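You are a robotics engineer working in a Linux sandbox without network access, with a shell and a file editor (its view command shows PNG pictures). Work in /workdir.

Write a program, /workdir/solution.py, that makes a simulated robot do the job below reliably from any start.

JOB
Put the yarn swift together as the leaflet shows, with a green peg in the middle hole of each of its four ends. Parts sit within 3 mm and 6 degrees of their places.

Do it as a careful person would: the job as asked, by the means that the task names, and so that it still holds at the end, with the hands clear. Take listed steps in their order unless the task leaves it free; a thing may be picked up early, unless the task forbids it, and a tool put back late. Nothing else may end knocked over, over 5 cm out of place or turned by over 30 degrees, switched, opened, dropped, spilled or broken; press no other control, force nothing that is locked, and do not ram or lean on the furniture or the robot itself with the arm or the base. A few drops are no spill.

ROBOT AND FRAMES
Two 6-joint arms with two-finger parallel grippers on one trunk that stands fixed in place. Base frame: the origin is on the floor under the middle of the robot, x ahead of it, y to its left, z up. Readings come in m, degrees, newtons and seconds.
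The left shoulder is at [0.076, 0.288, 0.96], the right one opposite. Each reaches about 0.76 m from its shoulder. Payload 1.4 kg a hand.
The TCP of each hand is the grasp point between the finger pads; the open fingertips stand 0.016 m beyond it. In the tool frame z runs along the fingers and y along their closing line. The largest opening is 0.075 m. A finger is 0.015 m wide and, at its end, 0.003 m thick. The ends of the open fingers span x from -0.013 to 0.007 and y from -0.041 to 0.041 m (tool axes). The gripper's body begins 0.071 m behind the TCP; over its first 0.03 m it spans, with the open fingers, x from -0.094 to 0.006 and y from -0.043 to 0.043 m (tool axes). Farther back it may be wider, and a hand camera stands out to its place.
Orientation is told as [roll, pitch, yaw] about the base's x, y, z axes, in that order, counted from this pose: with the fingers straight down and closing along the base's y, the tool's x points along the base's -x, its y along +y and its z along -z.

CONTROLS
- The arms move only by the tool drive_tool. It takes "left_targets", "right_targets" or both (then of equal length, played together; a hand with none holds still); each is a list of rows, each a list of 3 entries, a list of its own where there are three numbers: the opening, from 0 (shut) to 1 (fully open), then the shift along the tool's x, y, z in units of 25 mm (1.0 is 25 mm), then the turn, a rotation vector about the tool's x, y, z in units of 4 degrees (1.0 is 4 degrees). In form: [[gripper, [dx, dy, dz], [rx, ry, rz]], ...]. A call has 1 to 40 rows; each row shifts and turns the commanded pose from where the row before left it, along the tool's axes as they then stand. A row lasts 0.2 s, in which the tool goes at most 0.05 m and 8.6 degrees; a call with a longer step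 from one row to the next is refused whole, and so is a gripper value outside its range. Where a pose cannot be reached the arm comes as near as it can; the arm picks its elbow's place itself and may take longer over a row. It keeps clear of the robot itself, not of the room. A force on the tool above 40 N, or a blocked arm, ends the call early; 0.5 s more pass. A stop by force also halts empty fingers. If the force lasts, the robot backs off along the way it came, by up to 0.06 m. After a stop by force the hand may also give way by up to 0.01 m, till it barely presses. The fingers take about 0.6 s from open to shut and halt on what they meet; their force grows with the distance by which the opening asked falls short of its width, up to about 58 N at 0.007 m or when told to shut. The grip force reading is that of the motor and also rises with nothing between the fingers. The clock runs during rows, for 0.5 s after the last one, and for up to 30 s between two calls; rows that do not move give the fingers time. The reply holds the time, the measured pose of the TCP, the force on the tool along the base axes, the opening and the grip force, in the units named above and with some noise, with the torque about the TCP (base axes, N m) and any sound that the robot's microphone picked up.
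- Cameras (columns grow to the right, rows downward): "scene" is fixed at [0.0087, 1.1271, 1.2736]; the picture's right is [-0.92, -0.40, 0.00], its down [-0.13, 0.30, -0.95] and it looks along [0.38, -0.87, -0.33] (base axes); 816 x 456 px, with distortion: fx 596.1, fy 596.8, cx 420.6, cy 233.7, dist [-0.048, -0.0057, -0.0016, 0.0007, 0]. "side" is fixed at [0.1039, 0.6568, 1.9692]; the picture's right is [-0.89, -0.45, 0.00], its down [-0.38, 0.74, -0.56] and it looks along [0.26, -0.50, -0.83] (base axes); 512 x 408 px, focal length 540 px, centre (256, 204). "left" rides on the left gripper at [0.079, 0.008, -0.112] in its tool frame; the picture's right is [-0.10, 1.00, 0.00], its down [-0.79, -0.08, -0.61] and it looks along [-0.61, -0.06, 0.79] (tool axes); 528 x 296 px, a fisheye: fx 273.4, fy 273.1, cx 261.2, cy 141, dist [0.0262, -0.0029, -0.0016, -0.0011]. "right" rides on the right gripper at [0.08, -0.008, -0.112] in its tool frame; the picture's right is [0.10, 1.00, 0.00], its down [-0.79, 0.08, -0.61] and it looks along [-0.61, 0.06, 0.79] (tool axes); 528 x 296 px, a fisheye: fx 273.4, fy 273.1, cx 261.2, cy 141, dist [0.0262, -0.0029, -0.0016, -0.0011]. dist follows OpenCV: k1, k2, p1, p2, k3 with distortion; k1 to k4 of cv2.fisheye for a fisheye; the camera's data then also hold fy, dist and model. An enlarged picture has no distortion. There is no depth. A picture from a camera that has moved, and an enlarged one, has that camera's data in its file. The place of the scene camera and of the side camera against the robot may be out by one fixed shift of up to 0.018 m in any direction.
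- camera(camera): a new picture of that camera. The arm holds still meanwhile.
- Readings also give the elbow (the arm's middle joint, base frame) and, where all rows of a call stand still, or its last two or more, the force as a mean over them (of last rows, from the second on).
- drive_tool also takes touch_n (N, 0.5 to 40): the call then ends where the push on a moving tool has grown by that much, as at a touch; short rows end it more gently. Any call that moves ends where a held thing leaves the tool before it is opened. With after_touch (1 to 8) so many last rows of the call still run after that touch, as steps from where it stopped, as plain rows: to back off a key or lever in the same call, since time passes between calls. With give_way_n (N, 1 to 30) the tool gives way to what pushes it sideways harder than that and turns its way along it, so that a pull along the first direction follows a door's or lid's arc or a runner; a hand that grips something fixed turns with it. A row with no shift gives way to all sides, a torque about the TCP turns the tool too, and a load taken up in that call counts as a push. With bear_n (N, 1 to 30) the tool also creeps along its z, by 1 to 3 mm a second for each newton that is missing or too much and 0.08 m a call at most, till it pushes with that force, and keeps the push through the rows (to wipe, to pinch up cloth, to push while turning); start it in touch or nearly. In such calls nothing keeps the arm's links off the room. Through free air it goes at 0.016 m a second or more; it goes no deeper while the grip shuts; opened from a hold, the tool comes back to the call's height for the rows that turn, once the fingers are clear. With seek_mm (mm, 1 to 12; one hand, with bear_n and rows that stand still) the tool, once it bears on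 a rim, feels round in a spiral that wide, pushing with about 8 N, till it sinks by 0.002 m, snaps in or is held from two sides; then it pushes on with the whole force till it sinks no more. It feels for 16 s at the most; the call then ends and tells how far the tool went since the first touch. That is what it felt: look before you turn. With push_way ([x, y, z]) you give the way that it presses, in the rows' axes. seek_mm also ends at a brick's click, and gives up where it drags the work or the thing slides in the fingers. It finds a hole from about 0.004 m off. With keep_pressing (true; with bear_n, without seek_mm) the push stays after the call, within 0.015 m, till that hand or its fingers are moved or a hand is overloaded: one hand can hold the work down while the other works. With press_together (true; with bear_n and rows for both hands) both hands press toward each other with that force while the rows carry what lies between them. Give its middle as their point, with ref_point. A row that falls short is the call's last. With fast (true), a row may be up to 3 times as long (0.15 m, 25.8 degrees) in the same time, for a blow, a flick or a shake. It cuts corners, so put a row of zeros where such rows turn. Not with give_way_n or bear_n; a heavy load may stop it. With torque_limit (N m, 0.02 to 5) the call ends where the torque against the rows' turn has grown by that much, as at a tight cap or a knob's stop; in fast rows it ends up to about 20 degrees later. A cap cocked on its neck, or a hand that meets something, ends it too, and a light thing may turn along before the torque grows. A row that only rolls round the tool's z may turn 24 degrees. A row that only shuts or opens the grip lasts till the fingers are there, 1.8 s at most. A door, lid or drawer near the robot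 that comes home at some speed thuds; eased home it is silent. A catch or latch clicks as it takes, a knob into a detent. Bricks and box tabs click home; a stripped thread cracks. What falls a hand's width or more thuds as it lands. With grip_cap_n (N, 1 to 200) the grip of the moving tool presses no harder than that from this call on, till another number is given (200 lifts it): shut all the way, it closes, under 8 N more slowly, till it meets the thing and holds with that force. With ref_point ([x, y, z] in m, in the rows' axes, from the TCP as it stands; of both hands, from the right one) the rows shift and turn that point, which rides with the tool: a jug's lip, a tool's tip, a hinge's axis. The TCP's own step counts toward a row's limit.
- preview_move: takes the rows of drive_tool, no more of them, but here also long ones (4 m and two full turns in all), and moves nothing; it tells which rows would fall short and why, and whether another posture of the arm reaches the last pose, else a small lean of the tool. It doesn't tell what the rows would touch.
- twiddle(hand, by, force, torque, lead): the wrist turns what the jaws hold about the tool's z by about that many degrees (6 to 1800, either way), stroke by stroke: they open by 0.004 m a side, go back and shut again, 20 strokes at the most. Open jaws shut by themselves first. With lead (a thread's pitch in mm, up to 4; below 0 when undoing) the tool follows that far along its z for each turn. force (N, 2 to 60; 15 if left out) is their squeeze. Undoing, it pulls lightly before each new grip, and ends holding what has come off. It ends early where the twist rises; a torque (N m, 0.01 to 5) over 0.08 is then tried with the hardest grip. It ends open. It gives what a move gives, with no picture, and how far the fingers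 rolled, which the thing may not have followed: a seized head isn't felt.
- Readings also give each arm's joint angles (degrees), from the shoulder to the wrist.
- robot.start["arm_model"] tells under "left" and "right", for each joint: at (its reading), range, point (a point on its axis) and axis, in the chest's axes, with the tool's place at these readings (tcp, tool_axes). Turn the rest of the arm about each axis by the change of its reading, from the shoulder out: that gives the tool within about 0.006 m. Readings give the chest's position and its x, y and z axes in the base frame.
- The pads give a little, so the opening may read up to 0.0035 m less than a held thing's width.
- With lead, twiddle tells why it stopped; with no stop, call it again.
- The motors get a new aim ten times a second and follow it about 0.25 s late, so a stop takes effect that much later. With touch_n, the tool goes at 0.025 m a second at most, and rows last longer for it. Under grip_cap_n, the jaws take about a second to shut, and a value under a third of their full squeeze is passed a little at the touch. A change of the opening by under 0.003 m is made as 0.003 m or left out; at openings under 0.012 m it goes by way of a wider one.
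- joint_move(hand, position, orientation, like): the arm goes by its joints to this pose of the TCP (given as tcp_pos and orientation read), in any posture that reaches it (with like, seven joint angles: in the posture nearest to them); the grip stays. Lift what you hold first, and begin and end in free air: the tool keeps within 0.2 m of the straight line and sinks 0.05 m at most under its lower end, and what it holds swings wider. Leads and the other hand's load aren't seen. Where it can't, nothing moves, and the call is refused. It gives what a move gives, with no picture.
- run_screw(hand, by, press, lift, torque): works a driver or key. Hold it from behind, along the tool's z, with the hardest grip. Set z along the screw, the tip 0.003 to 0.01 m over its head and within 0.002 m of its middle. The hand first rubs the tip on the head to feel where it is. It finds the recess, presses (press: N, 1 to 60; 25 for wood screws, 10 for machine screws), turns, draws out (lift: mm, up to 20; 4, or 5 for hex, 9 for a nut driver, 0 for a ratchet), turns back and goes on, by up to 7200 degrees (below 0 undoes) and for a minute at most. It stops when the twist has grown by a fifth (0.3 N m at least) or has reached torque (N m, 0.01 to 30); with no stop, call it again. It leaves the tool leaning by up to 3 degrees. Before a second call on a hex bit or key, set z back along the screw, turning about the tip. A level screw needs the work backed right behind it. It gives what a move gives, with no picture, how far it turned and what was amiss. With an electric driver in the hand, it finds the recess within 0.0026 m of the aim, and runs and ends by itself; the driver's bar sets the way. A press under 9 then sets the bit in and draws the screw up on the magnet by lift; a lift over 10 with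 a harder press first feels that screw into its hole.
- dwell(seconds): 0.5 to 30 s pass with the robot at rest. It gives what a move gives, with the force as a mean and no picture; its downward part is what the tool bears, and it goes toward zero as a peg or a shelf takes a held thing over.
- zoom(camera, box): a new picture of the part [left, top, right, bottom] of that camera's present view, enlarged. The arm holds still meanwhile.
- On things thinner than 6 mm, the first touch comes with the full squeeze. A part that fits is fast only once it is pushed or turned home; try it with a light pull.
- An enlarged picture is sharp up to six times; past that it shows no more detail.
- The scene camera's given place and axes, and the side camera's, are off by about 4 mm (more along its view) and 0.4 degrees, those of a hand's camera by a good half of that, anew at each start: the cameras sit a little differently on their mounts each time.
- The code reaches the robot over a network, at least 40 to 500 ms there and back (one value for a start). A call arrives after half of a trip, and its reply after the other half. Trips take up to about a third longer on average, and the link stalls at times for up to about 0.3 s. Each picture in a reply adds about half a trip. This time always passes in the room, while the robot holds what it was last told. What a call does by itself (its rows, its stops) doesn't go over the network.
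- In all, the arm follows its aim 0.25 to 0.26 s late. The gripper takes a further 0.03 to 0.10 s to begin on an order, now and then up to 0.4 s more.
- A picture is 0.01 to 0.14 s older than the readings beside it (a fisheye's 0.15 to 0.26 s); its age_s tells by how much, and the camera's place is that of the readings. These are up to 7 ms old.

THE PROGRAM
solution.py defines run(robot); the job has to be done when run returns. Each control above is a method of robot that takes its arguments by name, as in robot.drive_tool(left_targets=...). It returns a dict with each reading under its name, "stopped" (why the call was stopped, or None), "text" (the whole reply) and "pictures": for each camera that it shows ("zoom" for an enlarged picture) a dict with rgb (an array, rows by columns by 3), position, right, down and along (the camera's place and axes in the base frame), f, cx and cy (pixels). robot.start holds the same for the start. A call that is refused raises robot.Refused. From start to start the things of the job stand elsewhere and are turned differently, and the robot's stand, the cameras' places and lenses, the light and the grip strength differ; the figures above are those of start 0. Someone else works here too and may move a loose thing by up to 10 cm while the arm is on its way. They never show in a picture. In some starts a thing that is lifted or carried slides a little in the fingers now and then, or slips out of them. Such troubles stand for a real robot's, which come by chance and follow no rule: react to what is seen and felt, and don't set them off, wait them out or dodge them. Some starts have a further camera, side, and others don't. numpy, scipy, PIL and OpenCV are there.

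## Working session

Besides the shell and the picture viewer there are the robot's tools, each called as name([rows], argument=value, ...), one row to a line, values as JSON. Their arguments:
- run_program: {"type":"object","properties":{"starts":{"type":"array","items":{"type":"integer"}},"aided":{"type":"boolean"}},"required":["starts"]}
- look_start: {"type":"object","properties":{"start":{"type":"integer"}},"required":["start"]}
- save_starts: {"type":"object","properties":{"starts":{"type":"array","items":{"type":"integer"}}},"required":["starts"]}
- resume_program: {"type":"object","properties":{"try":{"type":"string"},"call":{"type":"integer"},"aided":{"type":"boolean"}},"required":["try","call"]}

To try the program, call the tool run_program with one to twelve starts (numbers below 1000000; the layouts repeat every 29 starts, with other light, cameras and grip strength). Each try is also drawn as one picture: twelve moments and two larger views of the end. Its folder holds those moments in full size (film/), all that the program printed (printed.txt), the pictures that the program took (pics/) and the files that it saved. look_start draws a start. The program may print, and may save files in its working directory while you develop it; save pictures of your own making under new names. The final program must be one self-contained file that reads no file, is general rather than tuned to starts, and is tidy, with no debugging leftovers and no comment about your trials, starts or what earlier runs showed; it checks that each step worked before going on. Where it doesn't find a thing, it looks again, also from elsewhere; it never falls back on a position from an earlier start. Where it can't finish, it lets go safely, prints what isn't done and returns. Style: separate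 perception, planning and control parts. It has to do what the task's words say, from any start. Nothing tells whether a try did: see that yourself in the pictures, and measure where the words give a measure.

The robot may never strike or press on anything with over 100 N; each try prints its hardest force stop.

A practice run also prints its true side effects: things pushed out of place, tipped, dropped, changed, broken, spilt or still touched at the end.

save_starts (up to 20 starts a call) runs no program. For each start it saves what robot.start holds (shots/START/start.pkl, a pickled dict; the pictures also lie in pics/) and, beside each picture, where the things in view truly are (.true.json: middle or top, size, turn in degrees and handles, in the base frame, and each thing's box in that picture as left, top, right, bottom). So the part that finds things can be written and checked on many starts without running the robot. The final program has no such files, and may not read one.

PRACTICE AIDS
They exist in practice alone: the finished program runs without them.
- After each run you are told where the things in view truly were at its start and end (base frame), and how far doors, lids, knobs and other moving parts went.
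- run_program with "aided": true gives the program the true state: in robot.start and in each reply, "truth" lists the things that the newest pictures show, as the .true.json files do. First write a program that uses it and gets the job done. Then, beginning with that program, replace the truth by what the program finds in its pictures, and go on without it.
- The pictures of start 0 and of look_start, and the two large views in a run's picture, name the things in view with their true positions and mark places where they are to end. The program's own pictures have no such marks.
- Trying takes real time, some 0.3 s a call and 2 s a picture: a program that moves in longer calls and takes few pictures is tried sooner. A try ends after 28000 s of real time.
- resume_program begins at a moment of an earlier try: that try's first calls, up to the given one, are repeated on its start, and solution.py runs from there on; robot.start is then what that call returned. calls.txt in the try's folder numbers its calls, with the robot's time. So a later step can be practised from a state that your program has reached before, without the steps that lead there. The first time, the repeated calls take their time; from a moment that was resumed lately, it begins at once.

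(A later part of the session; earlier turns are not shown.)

```bash
cd /workdir; sed -n '/STEP disc/,/STEP lower/p' runs/055_start127/trace.txt | cut -c1-200 | head -120
```

```text
STEP disc #83 seat [0.494 -0.033 0.764] yaw -0 errors [0.2 0.3 -0.1 3.7 -1.6 -0.4][16 7 -3] [0.0 -0.0 -0.0 0.1 0.9 0.5][1 -5 1]
   > lose disc [773.3 -390.7 746.0]
   > search disc
  #86 r p395 p497 di83
      di[0.773 -0.392 0.746]y0l0.1
   > drag disc [-40.0 20.7 -0.0][52.0]
     jaw 0 -> 0.0
  #89 r di88
     nudge err[0.1 0.4 0.4] lag[0.6 0.7 -1.1] F[-1 0 0] w0.0
  #91 r di81
     nudge err[0.7 -0.2 0.1] lag[0.6 0.5 -1.7] F[8 -2 -1] w0.0
  #93 r di77
     nudge err[-1.2 -0.1 -2.1] lag[-0.2 0.6 -1.7] F[1 -0 -1] w0.0
     nudge err[3.7 -0.6 8.2] lag[1.0 0.7 0.5] F[-6 2 3] w0.0
     nudge err[-0.6 -0.5 -0.4] lag[1.0 0.7 0.5] F[1 -1 -0] w0.0
     jaw 75 -> 74.9
   > lose disc [734.9 -370.4 746.1]
   > search disc
  #100 r p392 p488 di84
      di[0.768 -0.388 0.747]y-0l0.1
   > drag disc [-35.6 18.2 -0.0][52.0]
     jaw 0 -> 0.0
  #103 r di94
     nudge err[-0.3 -0.6 0.2] lag[-0.3 -0.9 -0.7] F[-1 1 0] w0.0
  #105 r di81
     nudge err[-1.5 -0.5 -1.9] lag[-0.2 -0.2 -1.4] F[-2 0 0] w0.0
  #107 r di77
     nudge err[-0.4 0.8 -1.3] lag[0.9 0.1 0.1] F[0 0 0] w0.0
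     nudge err[3.0 -1.0 7.9] lag[1.3 -0.6 1.4] F[-2 0 1] w0.0
     nudge err[-0.7 -0.6 -1.5] lag[1.3 -0.6 1.4] F[2 -1 -0] w0.0
     jaw 75 -> 74.9
   > lose disc [734.1 -371.3 746.1]
   > search disc
  #114 r p380 p491 di84
      di[0.761 -0.386 0.747]y0l0.1
   > drag disc [-27.3 29.2 -0.0][52.0]
     jaw 0 -> 0.0
  #117 r di88
     nudge err[0.1 -0.1 -1.3] lag[1.1 0.4 -0.9] F[-3 -0 1] w0.0
  #119 r di82
     nudge err[-0.5 0.4 -0.6] lag[0.8 0.5 -0.2] F[-1 1 1] w0.0
  #121 r di79
     nudge err[0.6 0.3 0.4] lag[1.1 0.1 0.2] F[2 0 0] w0.0
     nudge err[3.7 -1.5 7.9] lag[0.5 -0.1 -0.2] F[0 1 1] w0.0
     nudge err[-0.7 -1.2 -3.1] lag[0.5 -0.1 -0.2] F[1 -1 -1] w0.0
     jaw 75 -> 74.9
   > lose disc [734.7 -356.8 746.1]
   > search disc
  #128 r p390 p480 di81
      di[0.753 -0.379 0.747]y0l0.1
   > drag disc [-20.6 21.8 -0.0][52.0]
     jaw 0 -> 0.0
  #131 r di88
     nudge err[-0.1 -0.9 -1.4] lag[0.7 -0.5 -0.7] F[-2 0 1] w0.0
  #133 r di81
     nudge err[-0.3 1.0 0.6] lag[0.7 0.5 0.4] F[-2 0 1] w0.0
  #135 r di79
     nudge err[0.5 -0.6 -0.3] lag[0.9 0.1 -0.7] F[-0 0 1] w0.0
     nudge err[3.3 -0.5 7.9] lag[0.4 0.6 -0.4] F[-2 0 2] w0.0
     nudge err[3.9 -1.8 6.2] lag[0.4 0.6 -0.4] F[1 -1 -0] w0.0
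     jaw 75 -> 74.9
   > lose disc [733.4 -356.3 746.2]
   > search disc
  #142 r p381 p490 di83
      di[0.746 -0.372 0.747]y0l0.1
   > drag disc [-13.5 6.6 -0.0][48.0]
     jaw 0 -> 0.0
  #145 r di88
     nudge err[0.4 -0.9 1.3] lag[0.8 -0.1 -0.5] F[-1 0 1] w0.0
  #147 r di81
     nudge err[-1.6 0.9 -2.8] lag[0.1 0.9 -1.8] F[-1 -1 0] w0.0
  #149 r di85
     nudge err[0.1 -0.4 -1.1] lag[1.3 -0.1 0.6] F[1 -0 -0] w0.0
     nudge err[3.0 -1.6 8.1] lag[1.2 0.4 1.7] F[-1 1 1] w0.0
     nudge err[5.4 -2.0 8.3] lag[1.2 0.4 1.7] F[2 -0 -0] w0.0
     jaw 75 -> 74.9
   > lose disc [733.4 -364.2 746.1]
   > search disc
  #156 r p391 p494 di85
      di[0.743 -0.370 0.746]y0l0.1
   > drag disc [-8.2 18.2 -0.0][52.0]
     jaw 0 -> 0.0
  #159 r di88
     nudge err[0.4 0.4 0.2] lag[0.8 0.7 0.8] F[-4 0 2] w0.0
  #161 r di79
     nudge err[-0.7 0.5 -0.1] lag[0.2 0.3 -0.1] F[-2 0 1] w0.0
  #163 r di83
     nudge err[0.6 -0.1 -0.9] lag[0.7 -0.2 -0.4] F[-1 1 1] w0.0
     nudge err[3.2 -2.1 7.8] lag[0.1 -0.1 0.6] F[-5 1 3] w0.0
     nudge err[4.8 -4.0 8.9] lag[0.1 -0.1 0.6] F[2 -0 -0] w0.0
     jaw 75 -> 74.9
   > lose disc [736.7 -351.4 745.9]
   > search disc
  #170 r p397 p492 di88
      di[0.742 -0.367 0.746]y0l0.0
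TAKE disc #170 t=305.7 right tilt 47 x-11 spins 0 15 cost 57 at [0.742 -0.367 0.746]
     jaw 66 -> 65.8
  #173 r di85 grasp[-1.4 1.2 65.3][-0.0 -0.3 -0.0]
     nudge err[-1.0 0.2 -1.2] lag[0.6 0.7 -0.2] F[-2 0 1] w65.8
  #175 r di65 grasp[-0.2 0.7 20.5][-0.1 0.3 -0.0]
     nudge err[0.4 -0.0 -1.1] lag[0.6 0.2 -1.1] F[6 -1 0] w65.8
  #177 r di67 grasp[-1.2 0.4 -1.3][-0.1 -0.5 -0.1]
     jaw 0 -> 46.2
  #180 r di67 h13.1 m[247.2 -336.5] l0.3 t0.0
   > set_down [580.0 -190.0 746.0]
  #183 r ba99 ft95 di72 h16.3 m[42.9 -174.0] l0.1 t0.0
     nudge err[-1.3 -0.6 -1.7] lag[1.9 1.1 0.8] F[0 -1 -0] w46.2
  #185 r ba96 ft98 di80 h-15.4 m[41.3 -172.0] l0.8 t0.0
     nudge err[2.3 -0.4 2.3] lag[3.6 1.5 2.2] F[-1 -0 0] w46.2
  #187 r ba89 ft95 di64 h-16.9 m[43.5 -174.7] l1.8 t0.0
   > let_go
     jaw 66 -> 66.1
  #190 r ba97 ft90 di80 h-17.7 m[42.1 -174.3] l0.3 t0.0
TAKE disc #190 t=341.4 right tilt 22 x-6 spins 0 45 cost 21 at [0.581 -0.192 0.746]
     jaw 66 -> 66.1
  #193 r p399 ba93 ft81 di84 grasp[-1.6 -3.8 63.4][0.2 -0.2 0.1]
     nudge err[-1.3 -0.1 -0.6] lag[1.3 2.2 0.7] F[-1 -1 0] w66.1
  #195 r ba97 ft91 di92 grasp[-1.1 0.2 21.7][0.1 0.2 -0.2]
     nudge err[1.5 -0.1 2.1] lag[2.1 2.2 1.0] F[1 0 -1] w66.1
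  #197 r ba99 ft95 di81 grasp[2.3 -0.1 2.1][-0.0 -0.2 -0.0]
```

```bash
cd /workdir; sed -n '/STEP second peg/,/SURVEY\|> survey/p' runs/055_start133/trace.txt | cut -c1-220 | head -130
```

```text
STEP second peg #343 seat [0.351 0.150 0.789] yaw -46 errors [0.5 -0.1 0.2 -0.8 0.3 1.9][-0 -1 1] [-0.1 0.2 -0.1 0.1 -1.3 3.0][3 3 1]
TAKE second peg #343 t=586.9 right tilt 42 x0 spins 15 90 cost 35 at [0.491 -0.253 0.764]
     jaw 40 -> 40.3
  #346 r p299 W[2 -3] grasp[0.3 4.8 105.4][0.5 -0.1 0.3] spin2.5
   !! 347 heard: thud
     nudge err[0.4 -1.7 -0.8] lag[-0.1 -3.1 -1.0] F[0 0 -0] w40.3
  #348 r p299 W[2 -3] grasp[-1.1 -2.3 62.0][0.1 0.4 -0.4] spin2.5
     nudge err[-1.8 -0.7 -0.8] lag[-0.5 -1.2 -0.4] F[-0 0 1] w40.3
  #350 r p298 W[2 -2] grasp[-2.5 -1.6 -0.3][-0.0 0.4 0.4] spin2.5
     nudge err[-0.8 0.2 -2.1] lag[1.5 -0.1 0.2] F[-0 -1 1] w40.3
  #352 r p297 W[2 -1] grasp[-0.8 -1.0 -2.1][0.1 -0.4 0.1] spin2.5
     nudge err[2.2 1.1 1.3] lag[2.4 -0.2 2.2] F[-0 0 -1] w40.3
  #354 r p297 W[2 -1] grasp[2.3 0.6 1.3][0.1 -0.0 -0.3] spin2.5
     nudge err[0.1 -0.1 0.3] lag[0.2 -0.9 0.7] F[1 0 -0] w40.3
  #356 r p298 W[2 -2] grasp[0.1 0.3 0.2][-0.3 -0.1 0.1] spin2.5
     jaw 0 -> 14.0
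  #359 r p299 W[2 -2] h12.3 m[22.5 -424.7] l1.1 t0.0 above12.2 dt[9.00 9.00] spin2.5
   > steady left tilt 42 spin 60
TAKE fourth peg #359 t=618.8 left tilt 42 x0 spins 60 60 cost 5 at [0.500 0.146 0.788]
     jaw 40 -> 39.5
  #362 l p199 p399 ft94 lo96 up94 ba96 W[2 2] spin3.4
SAID Trying again: the swift is not where it was.
   > recover
   > search_swift
  #368 r p199 p299 p399 ft99 lo99 up99 ba98 W[3 0] h209.9 m[-206.0 -101.7] l16.9 t0.0 above210.2 dt[-1.28 0.35] spin3.4
  #371 r p199 p299 p399 p499 ft95 lo99 up98 ba89 W[4 -1] h210.1 m[-206.9 -101.0] l17.2 t0.0 above210.6 dt[-1.27 0.41] spin3.4
  #373 r p199 p299 p399 ft86 lo97 up97 ba99 W[4 -2] h193.3 m[-281.6 -83.3] l12.4 t0.0 above193.5 dt[-1.13 0.22] spin3.6
  #375 r p199 p299 p399 ft99 lo95 up99 ba99 W[4 -1] h190.3 m[-165.7 -92.2] l13.0 t0.0 above190.4 dt[-1.38 0.34] spin3.5
   > lose fourth peg [510.6 138.2 788.0]
   > search_swift
  #377 r p199 p296 p399 ft92 lo99 up99 ba99 W[4 -2] h211.0 m[-206.7 -104.4] l17.6 t0.0 above211.2 dt[-1.30 0.30] spin3.5
     nudge err[-1.5 0.3 1.3] lag[-0.6 0.2 -0.9] F[0 -0 0] w13.8
  #380 r p299 lo99 up91 ba58 W[4 0] h41.0 m[-2.0 -2.1] l0.5 t0.0 above41.6 dt[-1.43 0.07] spin2.9
   > plug_in
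  #381 r p299 up99 W[4 0] h41.0 m[-2.3 -2.1] l0.8 t0.0 above41.5 dt[9.00 0.07] spin2.7
     nudge err[0.7 -0.5 -1.6] lag[0.7 -0.0 -2.2] F[0 0 -0] w13.8
  #383 r p299 up99 W[3 0] h20.8 m[-0.6 -1.7] l1.1 t0.0 above21.4 dt[9.00 0.08] spin2.7
     nudge err[0.3 1.3 0.3] lag[0.2 0.6 -0.6] F[3 3 -1] w13.8
  #385 r p298 up92 W[4 1] h17.8 m[0.6 0.3] l0.3 t0.0 above18.4 dt[9.00 0.02] spin2.7
     nudge err[1.8 0.5 0.6] lag[-0.0 0.2 -0.3] F[-3 -3 0] w13.8
  #387 r p296 up98 W[4 -0] h16.8 m[1.7 0.5] l0.2 t0.0 above17.1 dt[9.00 0.30] spin2.4
     nudge err[-0.4 0.7 -2.0] lag[-1.4 -0.5 -1.4] F[0 1 -0] w13.8
  #389 r p297 up97 W[4 0] h16.5 m[-0.1 0.6] l0.5 t0.0 above17.1 dt[9.00 0.07] spin2.5
     nudge err[0.1 -0.1 0.6] lag[-0.8 -1.1 0.5] F[0 1 -0] w13.8
  #391 r p297 up93 W[4 0] h16.1 m[-0.4 -0.3] l0.5 t0.0 above16.6 dt[9.00 0.11] spin2.5
     nudge err[-0.3 -0.8 -0.8] lag[-1.0 -0.9 -0.2] F[2 3 -0] w13.8
  #393 r p297 up92 W[4 -0] h13.9 m[-0.3 0.1] l0.3 t0.0 above14.3 dt[9.00 0.14] spin2.7
     nudge err[-0.6 0.4 1.1] lag[-0.6 0.1 1.1] F[-0 0 0] w13.8
  #395 r p298 up94 W[4 0] h11.9 m[-0.4 0.1] l0.3 t0.0 above12.2 dt[9.00 0.15] spin2.6
     nudge err[-1.4 0.1 -1.1] lag[-0.2 0.0 0.4] F[-0 -0 0] w13.8
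  #397 r p297 up98 W[3 1] h7.3 m[-0.5 0.1] l0.5 t0.0 above7.8 dt[9.00 0.09] spin1.1
     nudge err[-0.2 -0.1 2.2] lag[1.4 0.2 1.6] F[0 -1 1] w13.8
  #399 r p298 up97 W[3 1] h6.7 m[-0.5 -0.2] l0.2 t0.0 above7.1 dt[9.00 0.15]
     nudge err[0.5 0.2 0.1] lag[1.4 0.5 -0.5] F[-0 -1 1] w13.8
  #401 r p298 up97 W[4 1] h3.7 m[-0.5 0.0] l0.2 t0.0 above4.2 dt[9.00 0.14]
     nudge err[0.1 0.3 0.5] lag[1.0 0.7 -0.6] F[0 0 0] w13.8
  #403 r p286 up97 W[4 1] h1.3 m[-0.6 0.1] l0.2 t0.0 above1.7 dt[9.00 0.14]
   > let_go
     jaw 40 -> 39.8
  #406 r p299 lo99 up99 W[4 1] h0.5 m[-0.4 -0.3] l0.1 t0.0
  #409 r p199 p299 p399 ft89 lo97 up96 ba76 W[5 -1] h0.5 m[-0.3 -0.1] l0.3 t0.0
STEP fourth peg #409 seat [0.513 0.135 0.788] yaw -140 errors [0.5 -0.2 0.3 -0.8 0.3 1.9][-0 -1 1] [-0.2 0.2 -0.1 0.1 -1.2 3.2][3 4 1]
TAKE fourth peg #409 t=712.6 left tilt 20 x0 spins 60 120 cost 0 at [0.499 0.141 0.785]
     jaw 40 -> 39.5
  #413 l p199 lo88 up91 ba81 W[3 -1]
   > lose fourth peg [498.5 140.7 784.8]
SAID Trying again: the fourth peg is not where it was.
   > recover
   > search fourth peg
  #417 l p181 p299 p399 lo97 up94 ba88 W[3 -0]
      
  #419 l p199 p299 p399 ft99 lo94 up96 ba92 W[4 -1]
      
  #421 l p299 ft92 lo94 up93 ba90 W[2 1]
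      
   > survey
```

```bash
cd /workdir; sed -n '/STEP third peg/,/STEP second/p' runs/055_start133/trace.txt | cut -c1-220 | tail -62; cd dev; python3 rat.py 133 325 346 | cut -c1-220
```

```text
     nudge err[-1.3 0.3 -0.1] lag[0.3 0.2 0.0] F[0 0 0] w39.5
  #281 r p293 p394 W[2 -2] grasp[-1.9 -0.2 62.5][0.0 0.2 0.2]
     nudge err[0.4 1.8 0.3] lag[1.9 0.1 0.3] F[0 0 1] w39.5
  #283 r p398 W[2 -2] grasp[0.9 0.4 -0.0][0.1 0.1 -0.0]
     jaw 0 -> 14.6
  #286 r p297 p399 W[2 -2] h12.7 m[-169.2 -178.2] l0.8 t0.0 above12.7 dt[9.00 9.00]
   > steady left tilt 20 spin 15
TAKE fourth peg #286 t=499.7 left tilt 20 x0 spins 15 15 cost 0 at [0.351 0.118 0.788]
     jaw 40 -> 39.5
  #289 l p198 p497 ft99 lo98 up98 ba93 W[2 -0]
     nudge err[-0.6 -2.8 2.6] lag[1.4 -3.3 1.9] F[2 -1 0] w39.5
  #291 l p199 p499 ft92 lo99 up97 ba88 W[2 -0]
     nudge err[2.7 -0.6 -0.3] lag[2.7 -0.2 -0.8] F[0 -1 -0] w39.5
  #293 l p499 ft91 lo99 up99 ba77 W[3 0]
     nudge err[-0.2 -0.5 -0.6] lag[0.7 0.6 -0.4] F[0 0 -1] w39.5
  #295 l p499 ft91 lo99 up99 ba90 W[3 -0]
     jaw soft -> 14.6
  #298 l p199 p499 ft99 lo99 up99 W[3 -0] h0.4 m[-0.4 -0.1] l0.4 t0.0 above0.4 dt[-0.04 0.15] spin1.1
     nudge err[1.2 1.3 0.6] lag[0.5 0.6 1.1] F[1 0 0] w14.6
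  #301 r p197 p399 lo99 up99 ba88 W[2 -0] h41.8 m[0.9 -0.2] l0.3 t0.0 above41.7 dt[-0.04 -0.14] spin1.4
   > plug_in
  #302 r p399 ft85 lo99 W[2 -0] h41.7 m[0.9 -0.1] l0.3 t0.0 above41.7 dt[-0.02 9.00] spin1.9
     nudge err[-1.0 -1.2 0.3] lag[-0.6 -0.4 0.6] F[2 2 -1] w14.3
  #304 r p391 lo99 W[3 -1] h23.1 m[-1.9 1.4] l0.3 t0.0 above23.1 dt[-0.04 9.00] spin1.7
     nudge err[-0.2 0.3 1.0] lag[0.6 0.7 0.2] F[0 1 0] w14.3
  #306 r p393 lo99 W[4 -2] h20.3 m[0.1 0.5] l0.3 t0.0 above20.2 dt[-0.10 9.00] spin1.8
     nudge err[-0.8 0.2 0.3] lag[0.8 0.7 -0.7] F[-0 -0 1] w14.3
  #308 r p398 lo99 W[3 -2] h16.2 m[-0.8 0.6] l0.1 t0.0 above16.0 dt[-0.15 9.00] spin1.8
     nudge err[-0.1 0.4 -0.7] lag[1.7 0.6 -0.9] F[-1 -1 -0] w14.3
  #310 r p399 lo99 W[3 -2] h14.7 m[-0.1 0.2] l0.2 t0.0 above14.6 dt[-0.09 9.00] spin1.7
     nudge err[0.2 0.6 1.1] lag[2.0 0.6 -0.5] F[-0 -0 0] w14.3
  #312 r p398 lo98 W[3 -2] h13.0 m[0.2 0.2] l0.1 t0.0 above12.8 dt[-0.09 9.00] spin1.9
     nudge err[-0.3 -0.4 -3.9] lag[2.0 0.1 -1.7] F[-1 -0 -1] w14.3
  #314 r p399 lo99 W[4 -2] h6.2 m[-0.3 0.0] l0.4 t0.0 above6.0 dt[-0.11 9.00] spin1.6
     nudge err[0.9 0.3 2.8] lag[2.1 0.6 2.2] F[2 1 -0] w14.3
  #316 r p399 lo99 W[3 -2] h5.6 m[0.2 -0.2] l0.0 t0.0 above5.7 dt[0.05 9.00] spin1.7
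     nudge err[0.1 -0.4 -1.4] lag[1.5 -0.2 -0.9] F[-0 -0 0] w14.3
  #318 r p398 lo99 W[4 -2] h2.0 m[0.3 -0.2] l0.2 t0.0 above1.7 dt[-0.12 9.00] spin1.8
   > let_go
     jaw 40 -> 40.3
   > ease_off
  #321 l p199 p499 ft99 lo99 up99 W[3 -1] h0.7 m[-0.1 -0.1] l0.7 t0.0 above0.8 dt[-0.03 0.21] spin1.4
     nudge err[0.6 0.6 -0.4] lag[0.6 1.8 -1.4] F[-1 0 -0] w14.6
  #323 l p199 p499 ft99 lo99 up99 W[3 -0] h0.8 m[-0.4 -0.0] l0.8 t0.0 above0.8 dt[-0.03 0.22] spin1.4
     nudge err[0.5 0.0 -0.2] lag[0.8 1.3 -1.1] F[0 -1 -1] w14.6
  #325 l p199 p499 ft99 lo99 up99 W[3 -0] h0.9 m[-0.5 -0.0] l0.8 t0.0 above0.9 dt[-0.04 0.25] spin1.4
     nudge err[0.8 0.3 0.4] lag[1.1 1.3 -0.9] F[1 0 -0] w14.6
  #327 l p199 p499 ft99 lo97 up99 W[3 -0] h1.2 m[-0.3 -0.2] l1.3 t0.0 above1.3 dt[-0.07 0.27] spin1.3
     nudge err[0.1 -0.3 -0.2] lag[1.0 0.7 -1.2] F[-0 1 1] w14.6
  #329 l p199 p499 ft99 lo99 up99 W[3 -0] h1.0 m[-0.5 -0.3] l1.5 t0.0 above1.0 dt[-0.06 0.27] spin1.3
     nudge err[0.4 -0.1 -0.4] lag[1.2 1.0 -0.9] F[-0 0 -0] w14.6
  #331 l p199 p499 ft99 lo99 up99 W[3 -0] h0.5 m[-0.4 -0.2] l1.7 t0.0 above0.6 dt[-0.06 0.28] spin1.3
     nudge err[0.3 -0.4 -0.2] lag[1.3 1.0 -0.4] F[-1 1 -1] w14.6
  #333 l p199 p499 ft99 lo99 up99 W[3 -0] h0.6 m[-0.4 -0.2] l1.6 t0.0 above0.8 dt[-0.15 0.33] spin1.4
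     nudge err[1.0 -0.1 -0.5] lag[1.5 1.2 -0.4] F[-1 1 0] w14.6
  #335 l p199 p499 ft99 lo99 up99 W[3 -0] h0.6 m[-0.4 -0.3] l2.1 t0.0 above0.7 dt[-0.10 0.06] spin1.1
   > let_go
     jaw 40 -> 39.5
  #339 r p192 W[5 8] spin1.1
  #342 r p399 W[-3 -3] h9.2 m[20.4 29.6] l3.5 t0.0 spin1.1
  #343 r p199 p396 ft91 lo98 up99 ba92 W[5 -1] h0.0 m[0.7 -0.4] l3.1 t0.0 spin2.5 SWIFT[0.424 0.074]y-139
STEP second peg #343 seat [0.351 0.150 0.789] yaw -46 errors [0.5 -0.1 0.2 -0.8 0.3 1.9][-0 -1 1] [-0.1 0.2 -0.1 0.1 -1.3 3.0][3 3 1]
325 z        b423,45 a0/-43/0 a0/46/0 p0/-76/0 p0/-47/0 p1/-64/1   h0.9 m[-0.5 -0.0] l0.8 t0.0 above0.9 dt[-0.04 0.25] spin1.4
326 d  560.1 b423,45 a0/-43/0 a0/46/0 p0/-77/0 p0/-47/0 p1/-64/1
327 z        b423,45 a0/-43/0 a0/46/0 p0/-77/0 p0/-47/0 p1/-64/1   h1.2 m[-0.3 -0.2] l1.3 t0.0 above1.3 dt[-0.07 0.27] spin1.3
328 d  562.7 b423,45 a0/-43/0 a0/46/0 p0/-77/0 p0/-47/0 p1/-64/1
329 z        b423,45 a0/-43/0 a0/46/0 p0/-77/0 p0/-47/0 p1/-64/1   h1.0 m[-0.5 -0.3] l1.5 t0.0 above1.0 dt[-0.06 0.27] spin1.3
330 d  564.8 b423,45 a0/-43/0 a0/46/0 p0/-77/0 p0/-47/0 p0/-64/2
331 z        b423,45 a0/-43/0 a0/46/0 p0/-77/0 p0/-47/0 p0/-64/2   h0.5 m[-0.4 -0.2] l1.7 t0.0 above0.6 dt[-0.06 0.28] spin1.3
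332 d  567.0 b423,45 a0/-43/0 a0/46/0 p0/-77/0 p0/-47/0 p0/-64/2
333 z        b423,45 a0/-43/0 a0/46/0 p0/-77/0 p0/-47/0 p0/-64/2   h0.6 m[-0.4 -0.2] l1.6 t0.0 above0.8 dt[-0.15 0.33] spin1.4
334 d  569.1 b423,45 a0/-43/0 a0/46/0 p0/-77/0 p0/-47/0 p0/-64/2
335 z        b423,45 a0/-43/1 a0/46/0 p0/-77/1 p0/-47/0 p0/-64/2   h0.6 m[-0.4 -0.3] l2.1 t0.0 above0.7 dt[-0.10 0.06] spin1.1
336 d  571.8 b423,44 a0/-52/0 a0/37/0 p1/-86/2 p0/-63/1 p2/-41/3
337 d  574.4 b419,54 a1/-76/3 a2/14/2 p0/-109/6 p0/-88/4 p4/-64/5
338 d  578.1 b427,75 a0/-150/1 a0/-60/1 p0/131/2 p1/-171/2 p1/152/1
339 z        b428,75 a1/-154/2 a1/-63/2 p-2/114/4 p-3/171/3 p6/167/1 let_go jaw 40 -> 
340 d  583.3 b430,86 a0/-142/1 a0/-52/2 p0/95/2 p7/-153/4 p2/140/3
341 d  586.9 b410,67 a1/-118/3 a3/-28/2 p-3/95/5 p0/-108/3 p6/-109/3
342 z        b411,69 a0/-122/1 a1/-32/2 p-2/94/0 p-2/-111/2 p3/-110/1   h9.2 m[20.4 29.6] l3.5 t0.0 spin1.1
343 z        b419,75 a2/-140/4 a2/-51/2 p9/73/5 p0/-130/3 p-4/-84/6   h0.0 m[0.7 -0.4] l3.1 t0.0 spin2.5 SWIFT[0.424 0.074]y-139
344 d  598.9 b422,82 a2/-163/4 a2/-72/4 p-4/118/5 p-1/165/8 p10/-152/6
345 d  602.5 b426,71 a2/119/1 a3/-151/3 p-1/129/2 p2/131/3 p4/18/3
346 z        b427,67 a2/108/4 a3/-162/3 p-3/114/3 p-5/120/6 p24/-5/12 STEP second peg TAKE second peg jaw 40 -> 
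```

```bash
cd /workdir; sed -n '/STEP fourth peg/,/STEP first/p' runs/055_start126/trace.txt | grep -v "nudge err" | cut -c1-200 | sed -n 8,75p
```

```text
     jaw 0 -> 14.9
  #237 r p194 p499 W[1 0] h12.5 m[276.6 -334.8] l0.3 t0.0 above14.5 dt[9.00 9.00]
   > steady left tilt 35 spin 105
TAKE third peg #237 t=355.9 left tilt 35 x0 spins 105 105 cost 2 at [0.453 -0.075 0.789]
     jaw 40 -> 39.8
  #240 l ba75 p399 lo96 up99 W[1 1] spin2.6
  #242 l ba71 p399 lo99 up98 W[1 1] spin3.2
  #244 l ba70 p399 ft76 lo99 up97 W[1 1] spin2.8
  #246 l ba96 p399 ft99 lo99 up97 W[2 2]
  #248 l ba93 p396 ft99 lo99 up99 W[2 2]
  #250 l ba91 p396 ft99 lo99 up96 W[1 1]
  #252 l ba94 p393 ft99 lo98 up97 W[0 0]
  #254 l ba85 p399 ft99 lo99 up98 W[0 0]
     jaw soft -> 14.8
  #257 l ba91 p399 ft99 lo99 up98 W[0 1] h0.1 m[-0.0 0.2] l0.5 t0.0 above-0.1 dt[0.01 0.17]
  #260 r ba92 p299 p486 ft60 lo97 up99 W[0 0] h43.2 m[4.5 1.5] l3.3 t0.0 above43.8 hand[2.9 0.2 1.0][0.4 -2.8 0.0] dt[-0.01 0.20]
   > plug_in
  #261 r ba98 p299 p472 lo97 up99 W[1 0] h43.0 m[4.4 1.7] l3.2 t0.0 above43.8 hand[2.9 0.4 1.0][0.8 -2.6 0.0] dt[0.03 0.28]
  #263 r ba93 p470 ft99 lo94 up99 W[1 -0] h22.5 m[-3.0 0.1] l0.4 t0.0 above23.0 hand[2.9 0.3 1.1][0.5 -2.6 0.0] dt[-0.00 0.16]
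  #265 r ba96 p477 ft99 lo92 up99 W[1 -0] h19.7 m[0.9 0.6] l0.3 t0.0 above20.2 dt[-0.00 0.17]
  #267 r ba93 p479 ft99 lo94 up99 W[1 -0] h19.2 m[0.6 -1.1] l0.6 t0.0 above19.7 dt[-0.00 0.20]
  #269 r ba93 p476 ft99 lo94 up99 W[1 0] h19.1 m[-0.3 -1.1] l0.2 t0.0 above19.8 dt[-0.01 0.22]
  #271 r ba90 p478 ft99 lo95 up99 W[0 1] h17.7 m[-1.2 -1.4] l0.7 t0.0 above18.3 dt[-0.06 0.20]
  #273 r ba90 p299 p475 ft99 lo92 up99 W[1 0] h18.6 m[-0.0 1.5] l0.9 t0.0 above19.3 dt[-0.04 0.24]
  #275 r ba93 p476 ft99 lo92 up99 W[0 1] h17.1 m[-0.3 -1.5] l0.6 t0.0 above17.6 dt[-0.11 0.17]
  #277 r ba93 p299 p473 ft99 lo88 up99 W[0 1] h18.9 m[0.2 0.4] l0.6 t0.0 above19.6 dt[-0.03 0.24]
  #279 r ba87 p484 ft99 lo95 up99 W[0 1] h15.4 m[-0.6 -0.3] l0.5 t0.0 above15.9 dt[-0.12 0.18]
  #281 r ba96 p487 ft99 lo89 up99 W[1 -0] h14.4 m[-1.0 0.3] l0.3 t0.0 above14.9 dt[-0.08 0.18]
  #283 r ba90 p483 ft99 lo99 up93 W[1 -0] h14.2 m[0.8 0.1] l1.0 t0.0 above14.6 dt[-0.08 0.05]
  #285 r ba87 p483 ft99 lo99 up94 W[0 0] h14.2 m[1.0 0.2] l0.7 t0.0 above13.7 dt[-0.14 -0.38]
  #287 r ba82 p299 p483 ft99 lo99 up94 W[1 -1] h14.1 m[1.3 0.3] l0.8 t0.0 above13.1 dt[-0.20 -0.65] spin-1.6
  #289 r ba97 p486 ft99 lo99 up93 W[1 -1] h14.1 m[1.7 0.5] l0.9 t0.0 above13.1 dt[-0.18 -0.72] spin-1.6
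  #291 r ba90 p490 ft99 lo97 up94 W[1 -1] h14.1 m[1.8 0.3] l0.8 t0.0 above13.2 dt[-0.22 -0.71] spin-1.6
  #293 r ba96 p485 ft99 lo99 up92 W[1 -1] h14.1 m[1.8 0.2] l0.8 t0.0 above13.2 dt[-0.21 -0.65] spin-1.4
  #295 r ba97 p487 ft99 lo94 up92 W[1 -1] h14.1 m[1.7 0.6] l1.2 t0.0 above12.9 dt[-0.25 -0.78] spin-1.5
  #297 r ba97 p489 ft99 lo99 up92 W[1 -1] h14.2 m[1.6 0.5] l0.8 t0.0 above13.0 dt[-0.20 -0.82] spin-1.3
  #299 r ba94 p486 ft99 lo98 up94 W[1 -1] h14.1 m[1.5 0.4] l0.7 t0.0 above13.0 dt[-0.21 -0.81] spin-1.2
  #301 r ba93 p488 ft99 lo99 up92 W[2 -2] h14.0 m[1.4 0.6] l0.9 t0.0 above12.9 dt[-0.21 -0.81] spin-1.1
  #303 r ba94 p485 ft99 lo88 up90 W[1 -1] h14.5 m[0.9 0.6] l0.7 t0.0 above13.2 dt[-0.21 -0.91] spin-1.0
  #305 r ba96 p487 ft99 lo94 up94 W[2 -2] h14.1 m[1.1 0.8] l1.2 t0.0 above12.9 dt[-0.26 -0.83]
  #307 r ba94 p487 ft99 lo99 up94 W[1 -1] h14.4 m[0.5 0.5] l0.7 t0.0 above13.2 dt[-0.22 -0.90]
  #309 r ba93 p487 ft99 lo94 up92 W[2 -2] h14.1 m[0.7 0.1] l0.8 t0.0 above12.9 dt[-0.21 -0.82]
  #311 r ba94 p488 ft99 lo94 up92 W[1 -1] h14.4 m[0.1 -0.1] l0.7 t0.0 above13.1 dt[-0.21 -0.95]
  #313 r ba96 p485 ft99 lo91 up97 W[2 -2] h14.2 m[-0.2 -0.7] l0.5 t0.0 above13.1 dt[-0.20 -0.80]
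  #315 r ba94 p489 ft99 lo99 up99 W[2 -1] h14.1 m[-0.4 -0.2] l0.8 t0.0 above13.1 dt[-0.17 -0.81]
  #317 r ba93 p490 ft99 lo91 up99 W[1 -1] h14.2 m[-0.7 0.2] l1.3 t0.0 above12.7 dt[-0.21 -1.01]
  #319 r ba94 p487 ft99 lo97 up99 W[1 -1] h14.1 m[-0.6 0.2] l1.0 t0.0 above12.7 dt[-0.17 -1.00]
  #321 r ba93 p492 ft99 lo94 up99 W[1 -2] h14.2 m[-1.0 -0.4] l1.1 t0.0 above12.6 dt[-0.19 -1.11]
  #323 r ba95 p482 ft99 lo99 up99 W[1 -0] h14.1 m[-0.9 -0.5] l1.0 t0.0 above12.6 dt[-0.15 -1.14]
  #325 r ba93 p299 p480 ft99 lo99 up99 W[1 -2] h14.1 m[-1.1 -0.2] l1.3 t0.0 above12.4 dt[-0.14 -1.18]
  #327 r ba94 p490 ft99 lo97 up97 W[1 -1] h14.1 m[-1.0 -0.1] l1.2 t0.0 above12.3 dt[-0.23 -1.24]
  #329 r ba93 p299 p492 ft99 lo99 up99 W[1 -2] h14.1 m[-1.1 -0.2] l1.7 t0.0 above12.0 dt[-0.23 -1.36] spin-1.3
  #331 r ba97 p490 ft99 lo97 up99 W[1 -1] h14.0 m[-1.0 -0.1] l1.3 t0.0 above11.9 dt[-0.23 -1.42] spin-1.4
  #333 r ba94 p483 ft99 lo97 up98 W[1 -1] h14.1 m[-2.0 -1.8] l1.4 t0.0 above12.2 dt[-0.24 -1.30] spin-1.3
  #335 r ba94 p479 ft99 lo97 up99 W[-0 -0] h14.1 m[-1.9 -1.7] l1.2 t0.0 above12.2 dt[-0.21 -1.37] spin-1.3
  #337 r ba94 p479 ft99 lo94 up97 W[0 -1] h14.0 m[-1.6 -1.7] l1.1 t0.0 above11.9 dt[-0.27 -1.45] spin-1.7
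  #339 r ba92 p493 ft99 lo94 up97 W[-0 -0] h14.1 m[-1.7 -1.2] l1.9 t0.0 above11.9 dt[-0.31 -1.48] spin-2.0
  #341 r ba88 p482 ft99 lo99 up99 W[-0 -0] h14.0 m[-1.4 -0.8] l1.4 t0.0 above11.9 dt[-0.26 -1.45] spin-2.0
  #343 r ba92 p299 p486 ft99 lo95 up97 W[-1 0] h14.0 m[-1.5 -0.1] l1.0 t0.0 above12.3 dt[-0.25 -1.23] spin-1.9
  #345 r ba77 p299 p490 ft99 lo97 up95 W[0 -1] h14.0 m[-0.6 0.8] l2.0 t0.0 above11.8 dt[-0.26 -1.43] spin-2.4
  #347 r ba90 p483 ft99 lo99 up99 W[-0 0] h14.0 m[-2.3 -0.9] l0.7 t0.0 above12.3 dt[-0.30 -1.25] spin-2.4
  #349 r ba91 p299 p488 ft99 lo97 up95 W[1 -1] h14.0 m[-0.1 -0.1] l1.6 t0.0 above11.8 dt[-0.31 -1.45] spin-2.6
  #351 r ba89 p299 p489 ft99 lo99 up95 W[0 -0] h14.6 m[-1.3 0.4] l1.3 t0.0 above12.9 dt[-0.24 -1.18] spin-2.6
  #353 r ba86 p299 p485 ft99 lo97 up88 W[1 -2] h14.0 m[0.2 0.1] l1.7 t0.0 above11.9 dt[-0.33 -1.46] spin-2.6
  #355 r ba90 p299 p493 ft99 lo94 up98 W[-0 0] h14.2 m[0.0 -0.5] l0.1 t0.0 above14.1 dt[-0.23 -0.31] spin-2.6
  #357 r ba85 p299 p488 ft99 lo99 up91 W[0 -1] h14.1 m[0.0 0.3] l1.2 t0.0 above12.1 hand[2.2 0.2 1.0][0.1 2.6 0.0] dt[-0.29 -1.32] spin-2.5
  #359 r ba86 p299 p486 ft99 lo97 up93 W[1 -1] h14.0 m[0.0 1.7] l1.7 t0.0 above11.7 hand[2.3 0.2 1.0][0.1 2.5 0.0] dt[-0.36 -1.50] spin-2.8
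  #361 r ba92 p299 p486 ft99 lo92 up99 W[1 -0] h14.1 m[-0.4 -0.2] l0.7 t0.0 above12.6 hand[2.3 0.2 1.0][0.1 2.6 0.0] dt[-0.30 -1.14] spin-2.7
```

```bash
cd /workdir; sed -n '/STEP first peg/,$p' runs/055_start131/trace.txt | grep -v "nudge err" | cut -c1-170 | sed -n '12,200p' | grep -v "^  #.* [lr] p[0-9]* W" | head -120
```

```text
TAKE fourth peg #225 t=333.0 left tilt 35 x0 spins 225 225 cost 2 at [0.388 0.091 0.788]
     jaw 40 -> 40.4
  #234 l p499 lo93 W[-3 0] spin2.3
     jaw soft -> 14.9
  #237 l p499 ba99 lo97 up97 W[-2 1] h-0.1 m[-0.2 -0.1] l0.3 t0.0 above-0.7 dt[0.02 -0.33] spin5.8
  #240 r p191 ba67 ft99 lo99 up99 W[-1 0] h41.6 m[0.2 2.8] l0.3 t0.0 above42.3 dt[0.44 2.09] spin6.1
   > plug_in
  #241 r p180 lo99 W[0 1] h41.9 m[0.0 2.9] l0.5 t0.0 above42.1 dt[0.65 9.00] spin5.8
  #243 r p176 lo99 W[1 -0] h23.2 m[0.6 1.3] l0.7 t0.0 above23.4 dt[0.54 9.00] spin5.7
  #245 r p179 lo99 W[1 -0] h18.7 m[-1.7 -1.2] l0.7 t0.0 above18.8 dt[0.57 9.00] spin5.7
  #247 r p178 lo98 W[-0 1] h16.5 m[-0.3 -0.8] l0.2 t0.0 above16.7 dt[0.61 9.00] spin5.8
  #249 r p189 lo93 W[-0 1] h15.3 m[0.4 -0.5] l0.2 t0.0 above15.2 dt[0.47 9.00] spin5.9
  #251 r p188 lo92 W[-0 1] h13.9 m[0.3 0.1] l0.3 t0.0 above13.9 dt[0.48 9.00] spin6.0
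  #253 r p190 lo95 W[-0 1] h13.8 m[0.6 -0.8] l0.7 t0.0 above12.6 dt[-0.13 9.00] spin6.4
  #255 r p191 lo95 W[-0 1] h14.0 m[0.3 -1.5] l0.8 t0.0 above12.9 dt[-0.06 9.00] spin6.8
  #257 r p193 lo97 W[-0 1] h14.0 m[0.3 -1.7] l0.6 t0.0 above13.4 dt[0.12 9.00] spin7.1
  #259 r p192 lo94 W[-0 1] h13.9 m[0.6 -0.4] l0.8 t0.0 above12.9 dt[-0.02 9.00] spin7.4
  #261 r p190 lo93 W[0 1] h13.9 m[0.8 -0.4] l1.2 t0.0 above12.6 dt[-0.21 9.00] spin7.4
  #263 r p187 lo95 W[0 1] h13.6 m[0.2 0.6] l0.2 t0.0 above12.8 dt[0.06 9.00] spin7.6
  #265 r p190 lo94 W[0 1] h13.9 m[0.2 0.2] l1.6 t0.0 above11.2 dt[-0.93 9.00] spin7.5
  #267 r p187 lo93 W[0 1] h13.9 m[0.3 0.0] l1.4 t0.0 above12.3 dt[-0.39 9.00] spin7.5
  #269 r p192 lo97 W[-1 1] h13.7 m[-0.2 -0.2] l0.5 t0.0 above13.1 dt[0.20 9.00] spin7.5
  #271 r p190 lo99 W[1 1] h14.2 m[-0.6 -0.3] l1.9 t0.0 above10.8 dt[-1.36 9.00] spin7.5
  #273 r p192 lo93 W[0 1] h13.6 m[0.4 -0.6] l0.4 t0.0 above13.1 dt[0.25 9.00] spin7.7
  #275 r p188 lo92 W[-0 1] h14.0 m[0.6 -0.7] l1.9 t0.0 above11.0 dt[-1.06 9.00] spin7.7
  #277 r p190 lo93 W[-0 2] h13.9 m[0.6 -0.5] l1.4 t0.0 above11.8 dt[-0.64 9.00] spin7.7
  #279 r p187 lo92 W[-1 1] h13.6 m[0.5 0.0] l0.6 t0.0 above13.3 dt[0.36 9.00] spin7.7
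  #281 r p187 lo99 W[1 1] h14.0 m[-0.2 0.3] l1.7 t0.0 above11.2 dt[-1.04 9.00] spin7.6
  #283 r p185 lo98 W[0 0] h13.9 m[-0.2 0.7] l0.7 t0.0 above13.1 dt[0.00 9.00] spin7.5
  #285 r p185 lo97 W[1 0] h13.9 m[-0.2 0.9] l1.3 t0.0 above10.9 dt[-1.09 9.00] spin7.6
  #287 r p182 lo99 W[0 1] h13.9 m[-0.1 0.3] l1.2 t0.0 above11.6 dt[-0.69 9.00] spin7.6
  #289 r p189 lo96 W[-0 1] h13.6 m[0.0 0.1] l0.1 t0.0 above12.9 dt[0.15 9.00] spin7.7
  #291 r p186 lo99 W[1 1] h14.0 m[-0.5 -0.3] l1.8 t0.0 above10.8 dt[-1.24 9.00] spin7.6
  #293 r p177 lo99 W[1 -0] h14.9 m[-2.4 -0.5] l1.6 t0.0 above14.1 dt[0.07 9.00] spin7.6
  #295 r p186 lo95 W[1 2] h14.0 m[0.3 -0.5] l3.1 t0.0 above10.8 dt[-1.19 9.00] spin7.8
  #297 r p178 lo99 W[-0 1] h14.7 m[-0.6 -0.8] l1.4 t0.0 above14.6 hand[-2.0 0.1 0.3][0.1 2.6 -0.0] dt[0.50 9.00] spin7.9
  #299 r p181 lo99 W[1 0] h16.4 m[-2.7 -0.1] l1.2 t0.0 above12.7 hand[-3.2 -0.0 1.4][-0.2 3.6 -0.0] dt[-1.55 9.00] spin7.8
  #301 r p182 lo99 W[1 -0] h16.5 m[-1.4 0.8] l1.5 t0.0 above14.2 hand[-3.3 -0.0 1.5][-0.1 3.4 -0.0] dt[-0.81 9.00] spin7.8
  #303 r p199 lo99 W[0 -1] h14.1 m[-1.2 0.0] l2.8 t0.0 above14.7 hand[-4.4 -0.0 2.2][-0.1 5.4 -0.0] dt[0.87 9.00] spin8.0
  #305 r p198 lo99 W[1 -0] h9.0 m[-1.0 -0.1] l0.9 t0.0 above9.9 hand[-4.3 -0.1 2.2][-0.3 5.4 0.0] dt[1.02 9.00] spin7.9
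  #307 r p197 lo99 W[1 -0] h6.7 m[-1.1 -0.1] l0.9 t0.0 above7.6 hand[-4.4 -0.1 2.2][-0.3 5.4 0.0] dt[0.98 9.00] spin7.9
  #309 r p199 lo99 W[1 0] h4.9 m[-1.0 -0.1] l0.7 t0.0 above5.7 hand[-4.4 -0.1 2.2][-0.4 5.4 0.0] dt[0.95 9.00] spin8.0
  #311 r p199 lo99 W[-0 1] h4.2 m[-1.1 -0.1] l0.7 t0.0 above4.0 hand[-5.1 -0.1 2.3][-0.3 6.3 0.0] dt[0.46 9.00] spin8.0
  #313 r p199 lo99 W[-0 1] h4.2 m[-1.2 -0.1] l0.7 t0.0 above5.0 hand[-5.8 0.0 2.4][-0.2 7.0 -0.0] dt[0.96 9.00] spin8.1
  #315 r p199 lo99 W[-0 0] h4.1 m[-1.2 -0.1] l0.8 t0.0 above4.5 hand[-6.8 0.0 2.6][-0.1 8.0 -0.0] dt[0.76 9.00] spin7.9
  #317 r p199 lo99 W[-0 -1] h4.3 m[-1.6 -0.1] l1.1 t0.0 above3.7 hand[-8.3 0.1 3.0][0.1 9.6 -0.0] dt[0.15 9.00] spin7.8
  #319 r p198 lo99 W[-0 -1] h4.5 m[-1.9 -0.1] l1.2 t0.0 above3.4 hand[-10.4 0.2 3.5][0.2 11.7 -0.0] dt[-0.10 9.00] spin7.9
  #321 r p199 lo99 W[0 -1] h3.6 m[-0.1 -0.0] l0.8 t0.0 above2.9 hand[-10.6 0.3 2.8][0.4 11.6 -0.0] dt[0.10 9.00] spin8.1
  #323 r p199 lo99 W[-0 -0] h3.6 m[-0.1 -0.1] l1.0 t0.0 above1.6 hand[-10.9 0.3 2.9][0.4 11.7 -0.0] dt[-0.58 9.00] spin7.9
  #325 r p198 lo99 W[0 -0] h3.5 m[0.0 -0.1] l1.2 t0.0 above2.0 hand[-10.9 0.2 2.9][0.4 11.6 -0.0] dt[-0.28 9.00] spin7.6
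    press 4
  #327 r p199 lo99 W[0 -0] h-0.1 m[-0.1 -0.2] l0.6 t0.0 above-0.4 hand[-11.1 0.1 3.0][0.3 11.5 -0.0] dt[0.35 9.00] spin6.8
   > let_go
     jaw 40 -> 39.8
   > ease_off
  #330 l p499 ba96 ft85 lo98 up98 W[-0 0] h0.0 m[0.2 0.0] l0.5 t0.0 above-0.9 dt[0.07 -0.46] spin6.8
  #332 l p499 ba94 ft97 lo98 up98 W[-0 0] h1.1 m[-0.6 0.1] l1.0 t0.0 above0.5 dt[0.13 -0.30] spin6.9
  #334 l p497 ba96 ft96 lo99 up99 W[-0 0] h1.6 m[-0.7 0.2] l1.2 t0.0 above0.9 dt[0.11 -0.29] spin6.9
  #336 l p492 ba95 ft85 lo96 up98 W[-0 0] h2.8 m[-0.7 0.1] l1.8 t0.0 above2.3 dt[0.16 -0.24] spin6.8
  #338 l p498 ba97 ft92 lo95 up99 W[-0 1] h2.2 m[-0.7 0.2] l1.7 t0.0 above1.5 dt[0.18 -0.28] spin6.8
  #340 l p495 ba96 ft85 lo98 up99 W[0 1] h1.4 m[-0.6 0.2] l2.2 t0.0 above0.6 dt[0.03 -0.27] spin6.8
  #342 l p499 ba95 ft90 lo95 up97 W[0 1] h0.4 m[-0.6 0.3] l2.2 t0.0 above-0.1 dt[0.29 -0.35] spin6.9
  #344 l p499 ba96 ft93 lo99 up97 W[-0 1] h0.9 m[-0.6 0.3] l2.5 t0.0 above0.6 dt[0.06 -0.09] spin6.8
   > let_go
     jaw 40 -> 39.8
  #348 r p199 lo99 W[0 -0] h1.0 m[-0.7 -0.2] l0.4 t0.0 spin16.5
STEP second peg #348 seat [0.461 -0.112 0.788] yaw 122 errors [0.2 -0.0 -0.1 0.7 -0.4 -3.5][1 -1 -2] [-0.0 0.2 0.1 0.4 -0.6 -0.5][3 -1 -0]
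TAKE second peg #348 t=461.1 right tilt 20 x0 spins 345 270 cost 1 at [0.455 -0.356 0.764]
     jaw 40 -> 39.8
  #355 r p299 p399 W[0 -1] grasp[0.4 -2.8 -1.4][-0.3 0.3 -0.1] spin16.5
  #357 r p299 p395 W[0 -1] grasp[0.5 -1.1 -0.8][-0.0 -0.1 -0.1] spin16.5
     jaw 0 -> 14.9
   > steady left tilt 20 spin 195
TAKE fourth peg #360 t=478.3 left tilt 20 x0 spins 195 195 cost 0 at [0.351 0.067 0.788]
     jaw 40 -> 39.8
  #363 l p195 p497 ba90 ft97 lo99 up99 W[0 0] spin16.2
  #365 l p199 p499 ba92 ft94 lo99 up99 W[0 1] spin16.2
  #367 l p498 ba95 ft95 lo98 up97 W[0 1] spin16.4
     jaw soft -> 14.9
  #370 l p199 p497 ba97 ft99 lo99 up98 W[0 1] h0.9 m[-0.7 0.2] l0.4 t0.0 above-0.6 dt[-0.09 -0.54] spin15.9
  #373 r p199 p299 ba88 ft89 lo98 up99 W[-1 1] h41.7 m[-0.1 -0.5] l0.2 t0.0 above42.5 dt[-0.45 -0.35] spin16.4
   > plug_in
  #374 r p199 p299 ba99 lo99 up99 W[-1 1] h41.6 m[-0.0 -0.6] l0.1 t0.0 above42.5 dt[-0.42 -0.39] spin16.5
  #376 r p199 p298 ba99 lo99 up99 W[-0 -1] h21.7 m[-0.4 0.7] l0.5 t0.0 above22.5 dt[-0.39 -0.29] spin16.2
  #378 r p199 p299 ba99 lo99 up99 W[0 -1] h17.0 m[-1.2 1.5] l0.4 t0.0 above17.5 dt[-0.36 -0.20] spin16.3
  #380 r p199 p299 ba99 lo99 up99 W[1 -1] h18.1 m[0.6 -0.9] l0.3 t0.0 above18.8 dt[-0.34 -0.30] spin16.1
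  #382 r p199 p298 ba99 lo99 up99 W[-0 -0] h19.1 m[1.6 -1.0] l0.2 t0.0 above19.7 dt[-0.33 -0.26] spin16.2
  #384 r p199 p299 ba99 lo99 up99 W[-1 0] h18.8 m[-0.3 -0.8] l0.6 t0.0 above19.3 dt[-0.37 -0.19] spin16.2
  #386 r p199 p298 ba99 lo99 up99 W[-0 0] h18.8 m[-0.2 0.5] l0.4 t0.0 above19.4 dt[-0.29 -0.20] spin16.0
  #388 r p199 p299 ba99 lo99 up99 W[-1 0] h16.6 m[0.9 -0.2] l0.3 t0.0 above17.1 dt[-0.35 -0.20] spin16.2
  #390 r p199 p298 ba99 lo99 up99 W[-0 -1] h15.9 m[0.1 0.2] l0.5 t0.0 above16.3 dt[-0.32 -0.11] spin16.1
  #392 r p199 p297 ba99 lo99 up98 W[0 -1] h12.3 m[-0.3 0.2] l0.6 t0.0 above12.7 dt[-0.31 -0.14] spin16.2
  #394 r p199 p299 ba99 lo99 up99 W[-0 -1] h10.3 m[-0.2 -0.2] l0.4 t0.0 above10.8 dt[-0.31 -0.18] spin15.8
  #396 r p199 p298 ba99 lo99 up99 W[-0 -2] h7.8 m[0.1 -0.1] l0.3 t0.0 above7.9 dt[-0.33 -0.01] spin16.0
  #398 r p199 p299 ba99 lo99 up99 W[-0 1] h4.8 m[-0.3 -0.1] l0.5 t0.0 above5.3 dt[-0.16 -0.24] spin16.0
  #400 r p199 p296 ba99 ft60 lo99 up99 W[-0 -1] h2.5 m[-0.0 -0.2] l0.4 t0.0 above3.1 dt[-0.34 -0.18] spin16.4
  #402 r p199 p296 ba99 lo99 up99 W[-1 0] h0.2 m[-0.1 -0.1] l0.2 t0.0 above0.6 dt[-0.33 -0.17] spin16.2
   > let_go
     jaw 40 -> 39.9
   > ease_off
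  #405 l p199 p495 ba99 ft98 lo99 up96 W[-1 1] h0.7 m[-0.5 0.2] l0.2 t0.0 above-0.4 dt[-0.06 -0.30] spin16.1
   > let_go
     jaw 40 -> 40.0
  #409 r p199 p297 p499 ba74 ft95 lo96 up99 W[-0 -0] h0.5 m[-0.1 -0.0] l0.2 t0.0 spin16.4
STEP third peg #409 seat [0.316 -0.079 0.788] yaw 32 errors [0.2 -0.0 -0.1 0.7 -0.4 -3.5][1 -1 -2] [-0.0 0.2 0.1 0.4 -0.6 -0.5][3 -1 -1]
TAKE third peg #409 t=540.7 right tilt 20 x0 spins 345 15 cost 1 at [0.355 -0.356 0.764]
     jaw 40 -> 39.9
     jaw 0 -> 14.9
   > steady left tilt 20 spin 300
TAKE first peg #419 t=555.7 left tilt 20 x0 spins 300 300 cost 1 at [0.495 0.032 0.788]
     jaw 40 -> 40.0
  #422 l p199 p299 ba82 ft98 lo99 up96 W[-1 -0] spin16.2
  #424 l p199 p299 ba79 ft91 lo99 up99 W[-1 -1] spin16.2
  #426 l p199 p299 ba91 ft97 lo99 up99 W[-1 -0] spin16.1
     jaw soft -> 14.9
  #429 l p199 p299 ba90 ft97 lo99 up99 W[-1 0] h-0.3 m[-0.2 -0.0] l0.4 t0.0 above0.1 dt[0.07 0.06] spin16.1
  #432 r p299 p398 p499 ba85 ft93 lo96 up97 W[-1 0] h42.4 m[-0.7 -1.2] l0.7 t0.0 above42.4 dt[-0.06 0.12] spin16.4
   > plug_in
  #433 r p399 p499 ba84 lo98 up98 W[-1 0] h42.1 m[-0.4 -1.1] l0.6 t0.0 above42.1 dt[-0.06 -0.00] spin16.2
  #435 r p398 p499 ba93 ft78 lo99 up99 W[-0 -0] h22.4 m[0.4 0.7] l0.2 t0.0 above22.5 dt[-0.10 0.01] spin16.4
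```

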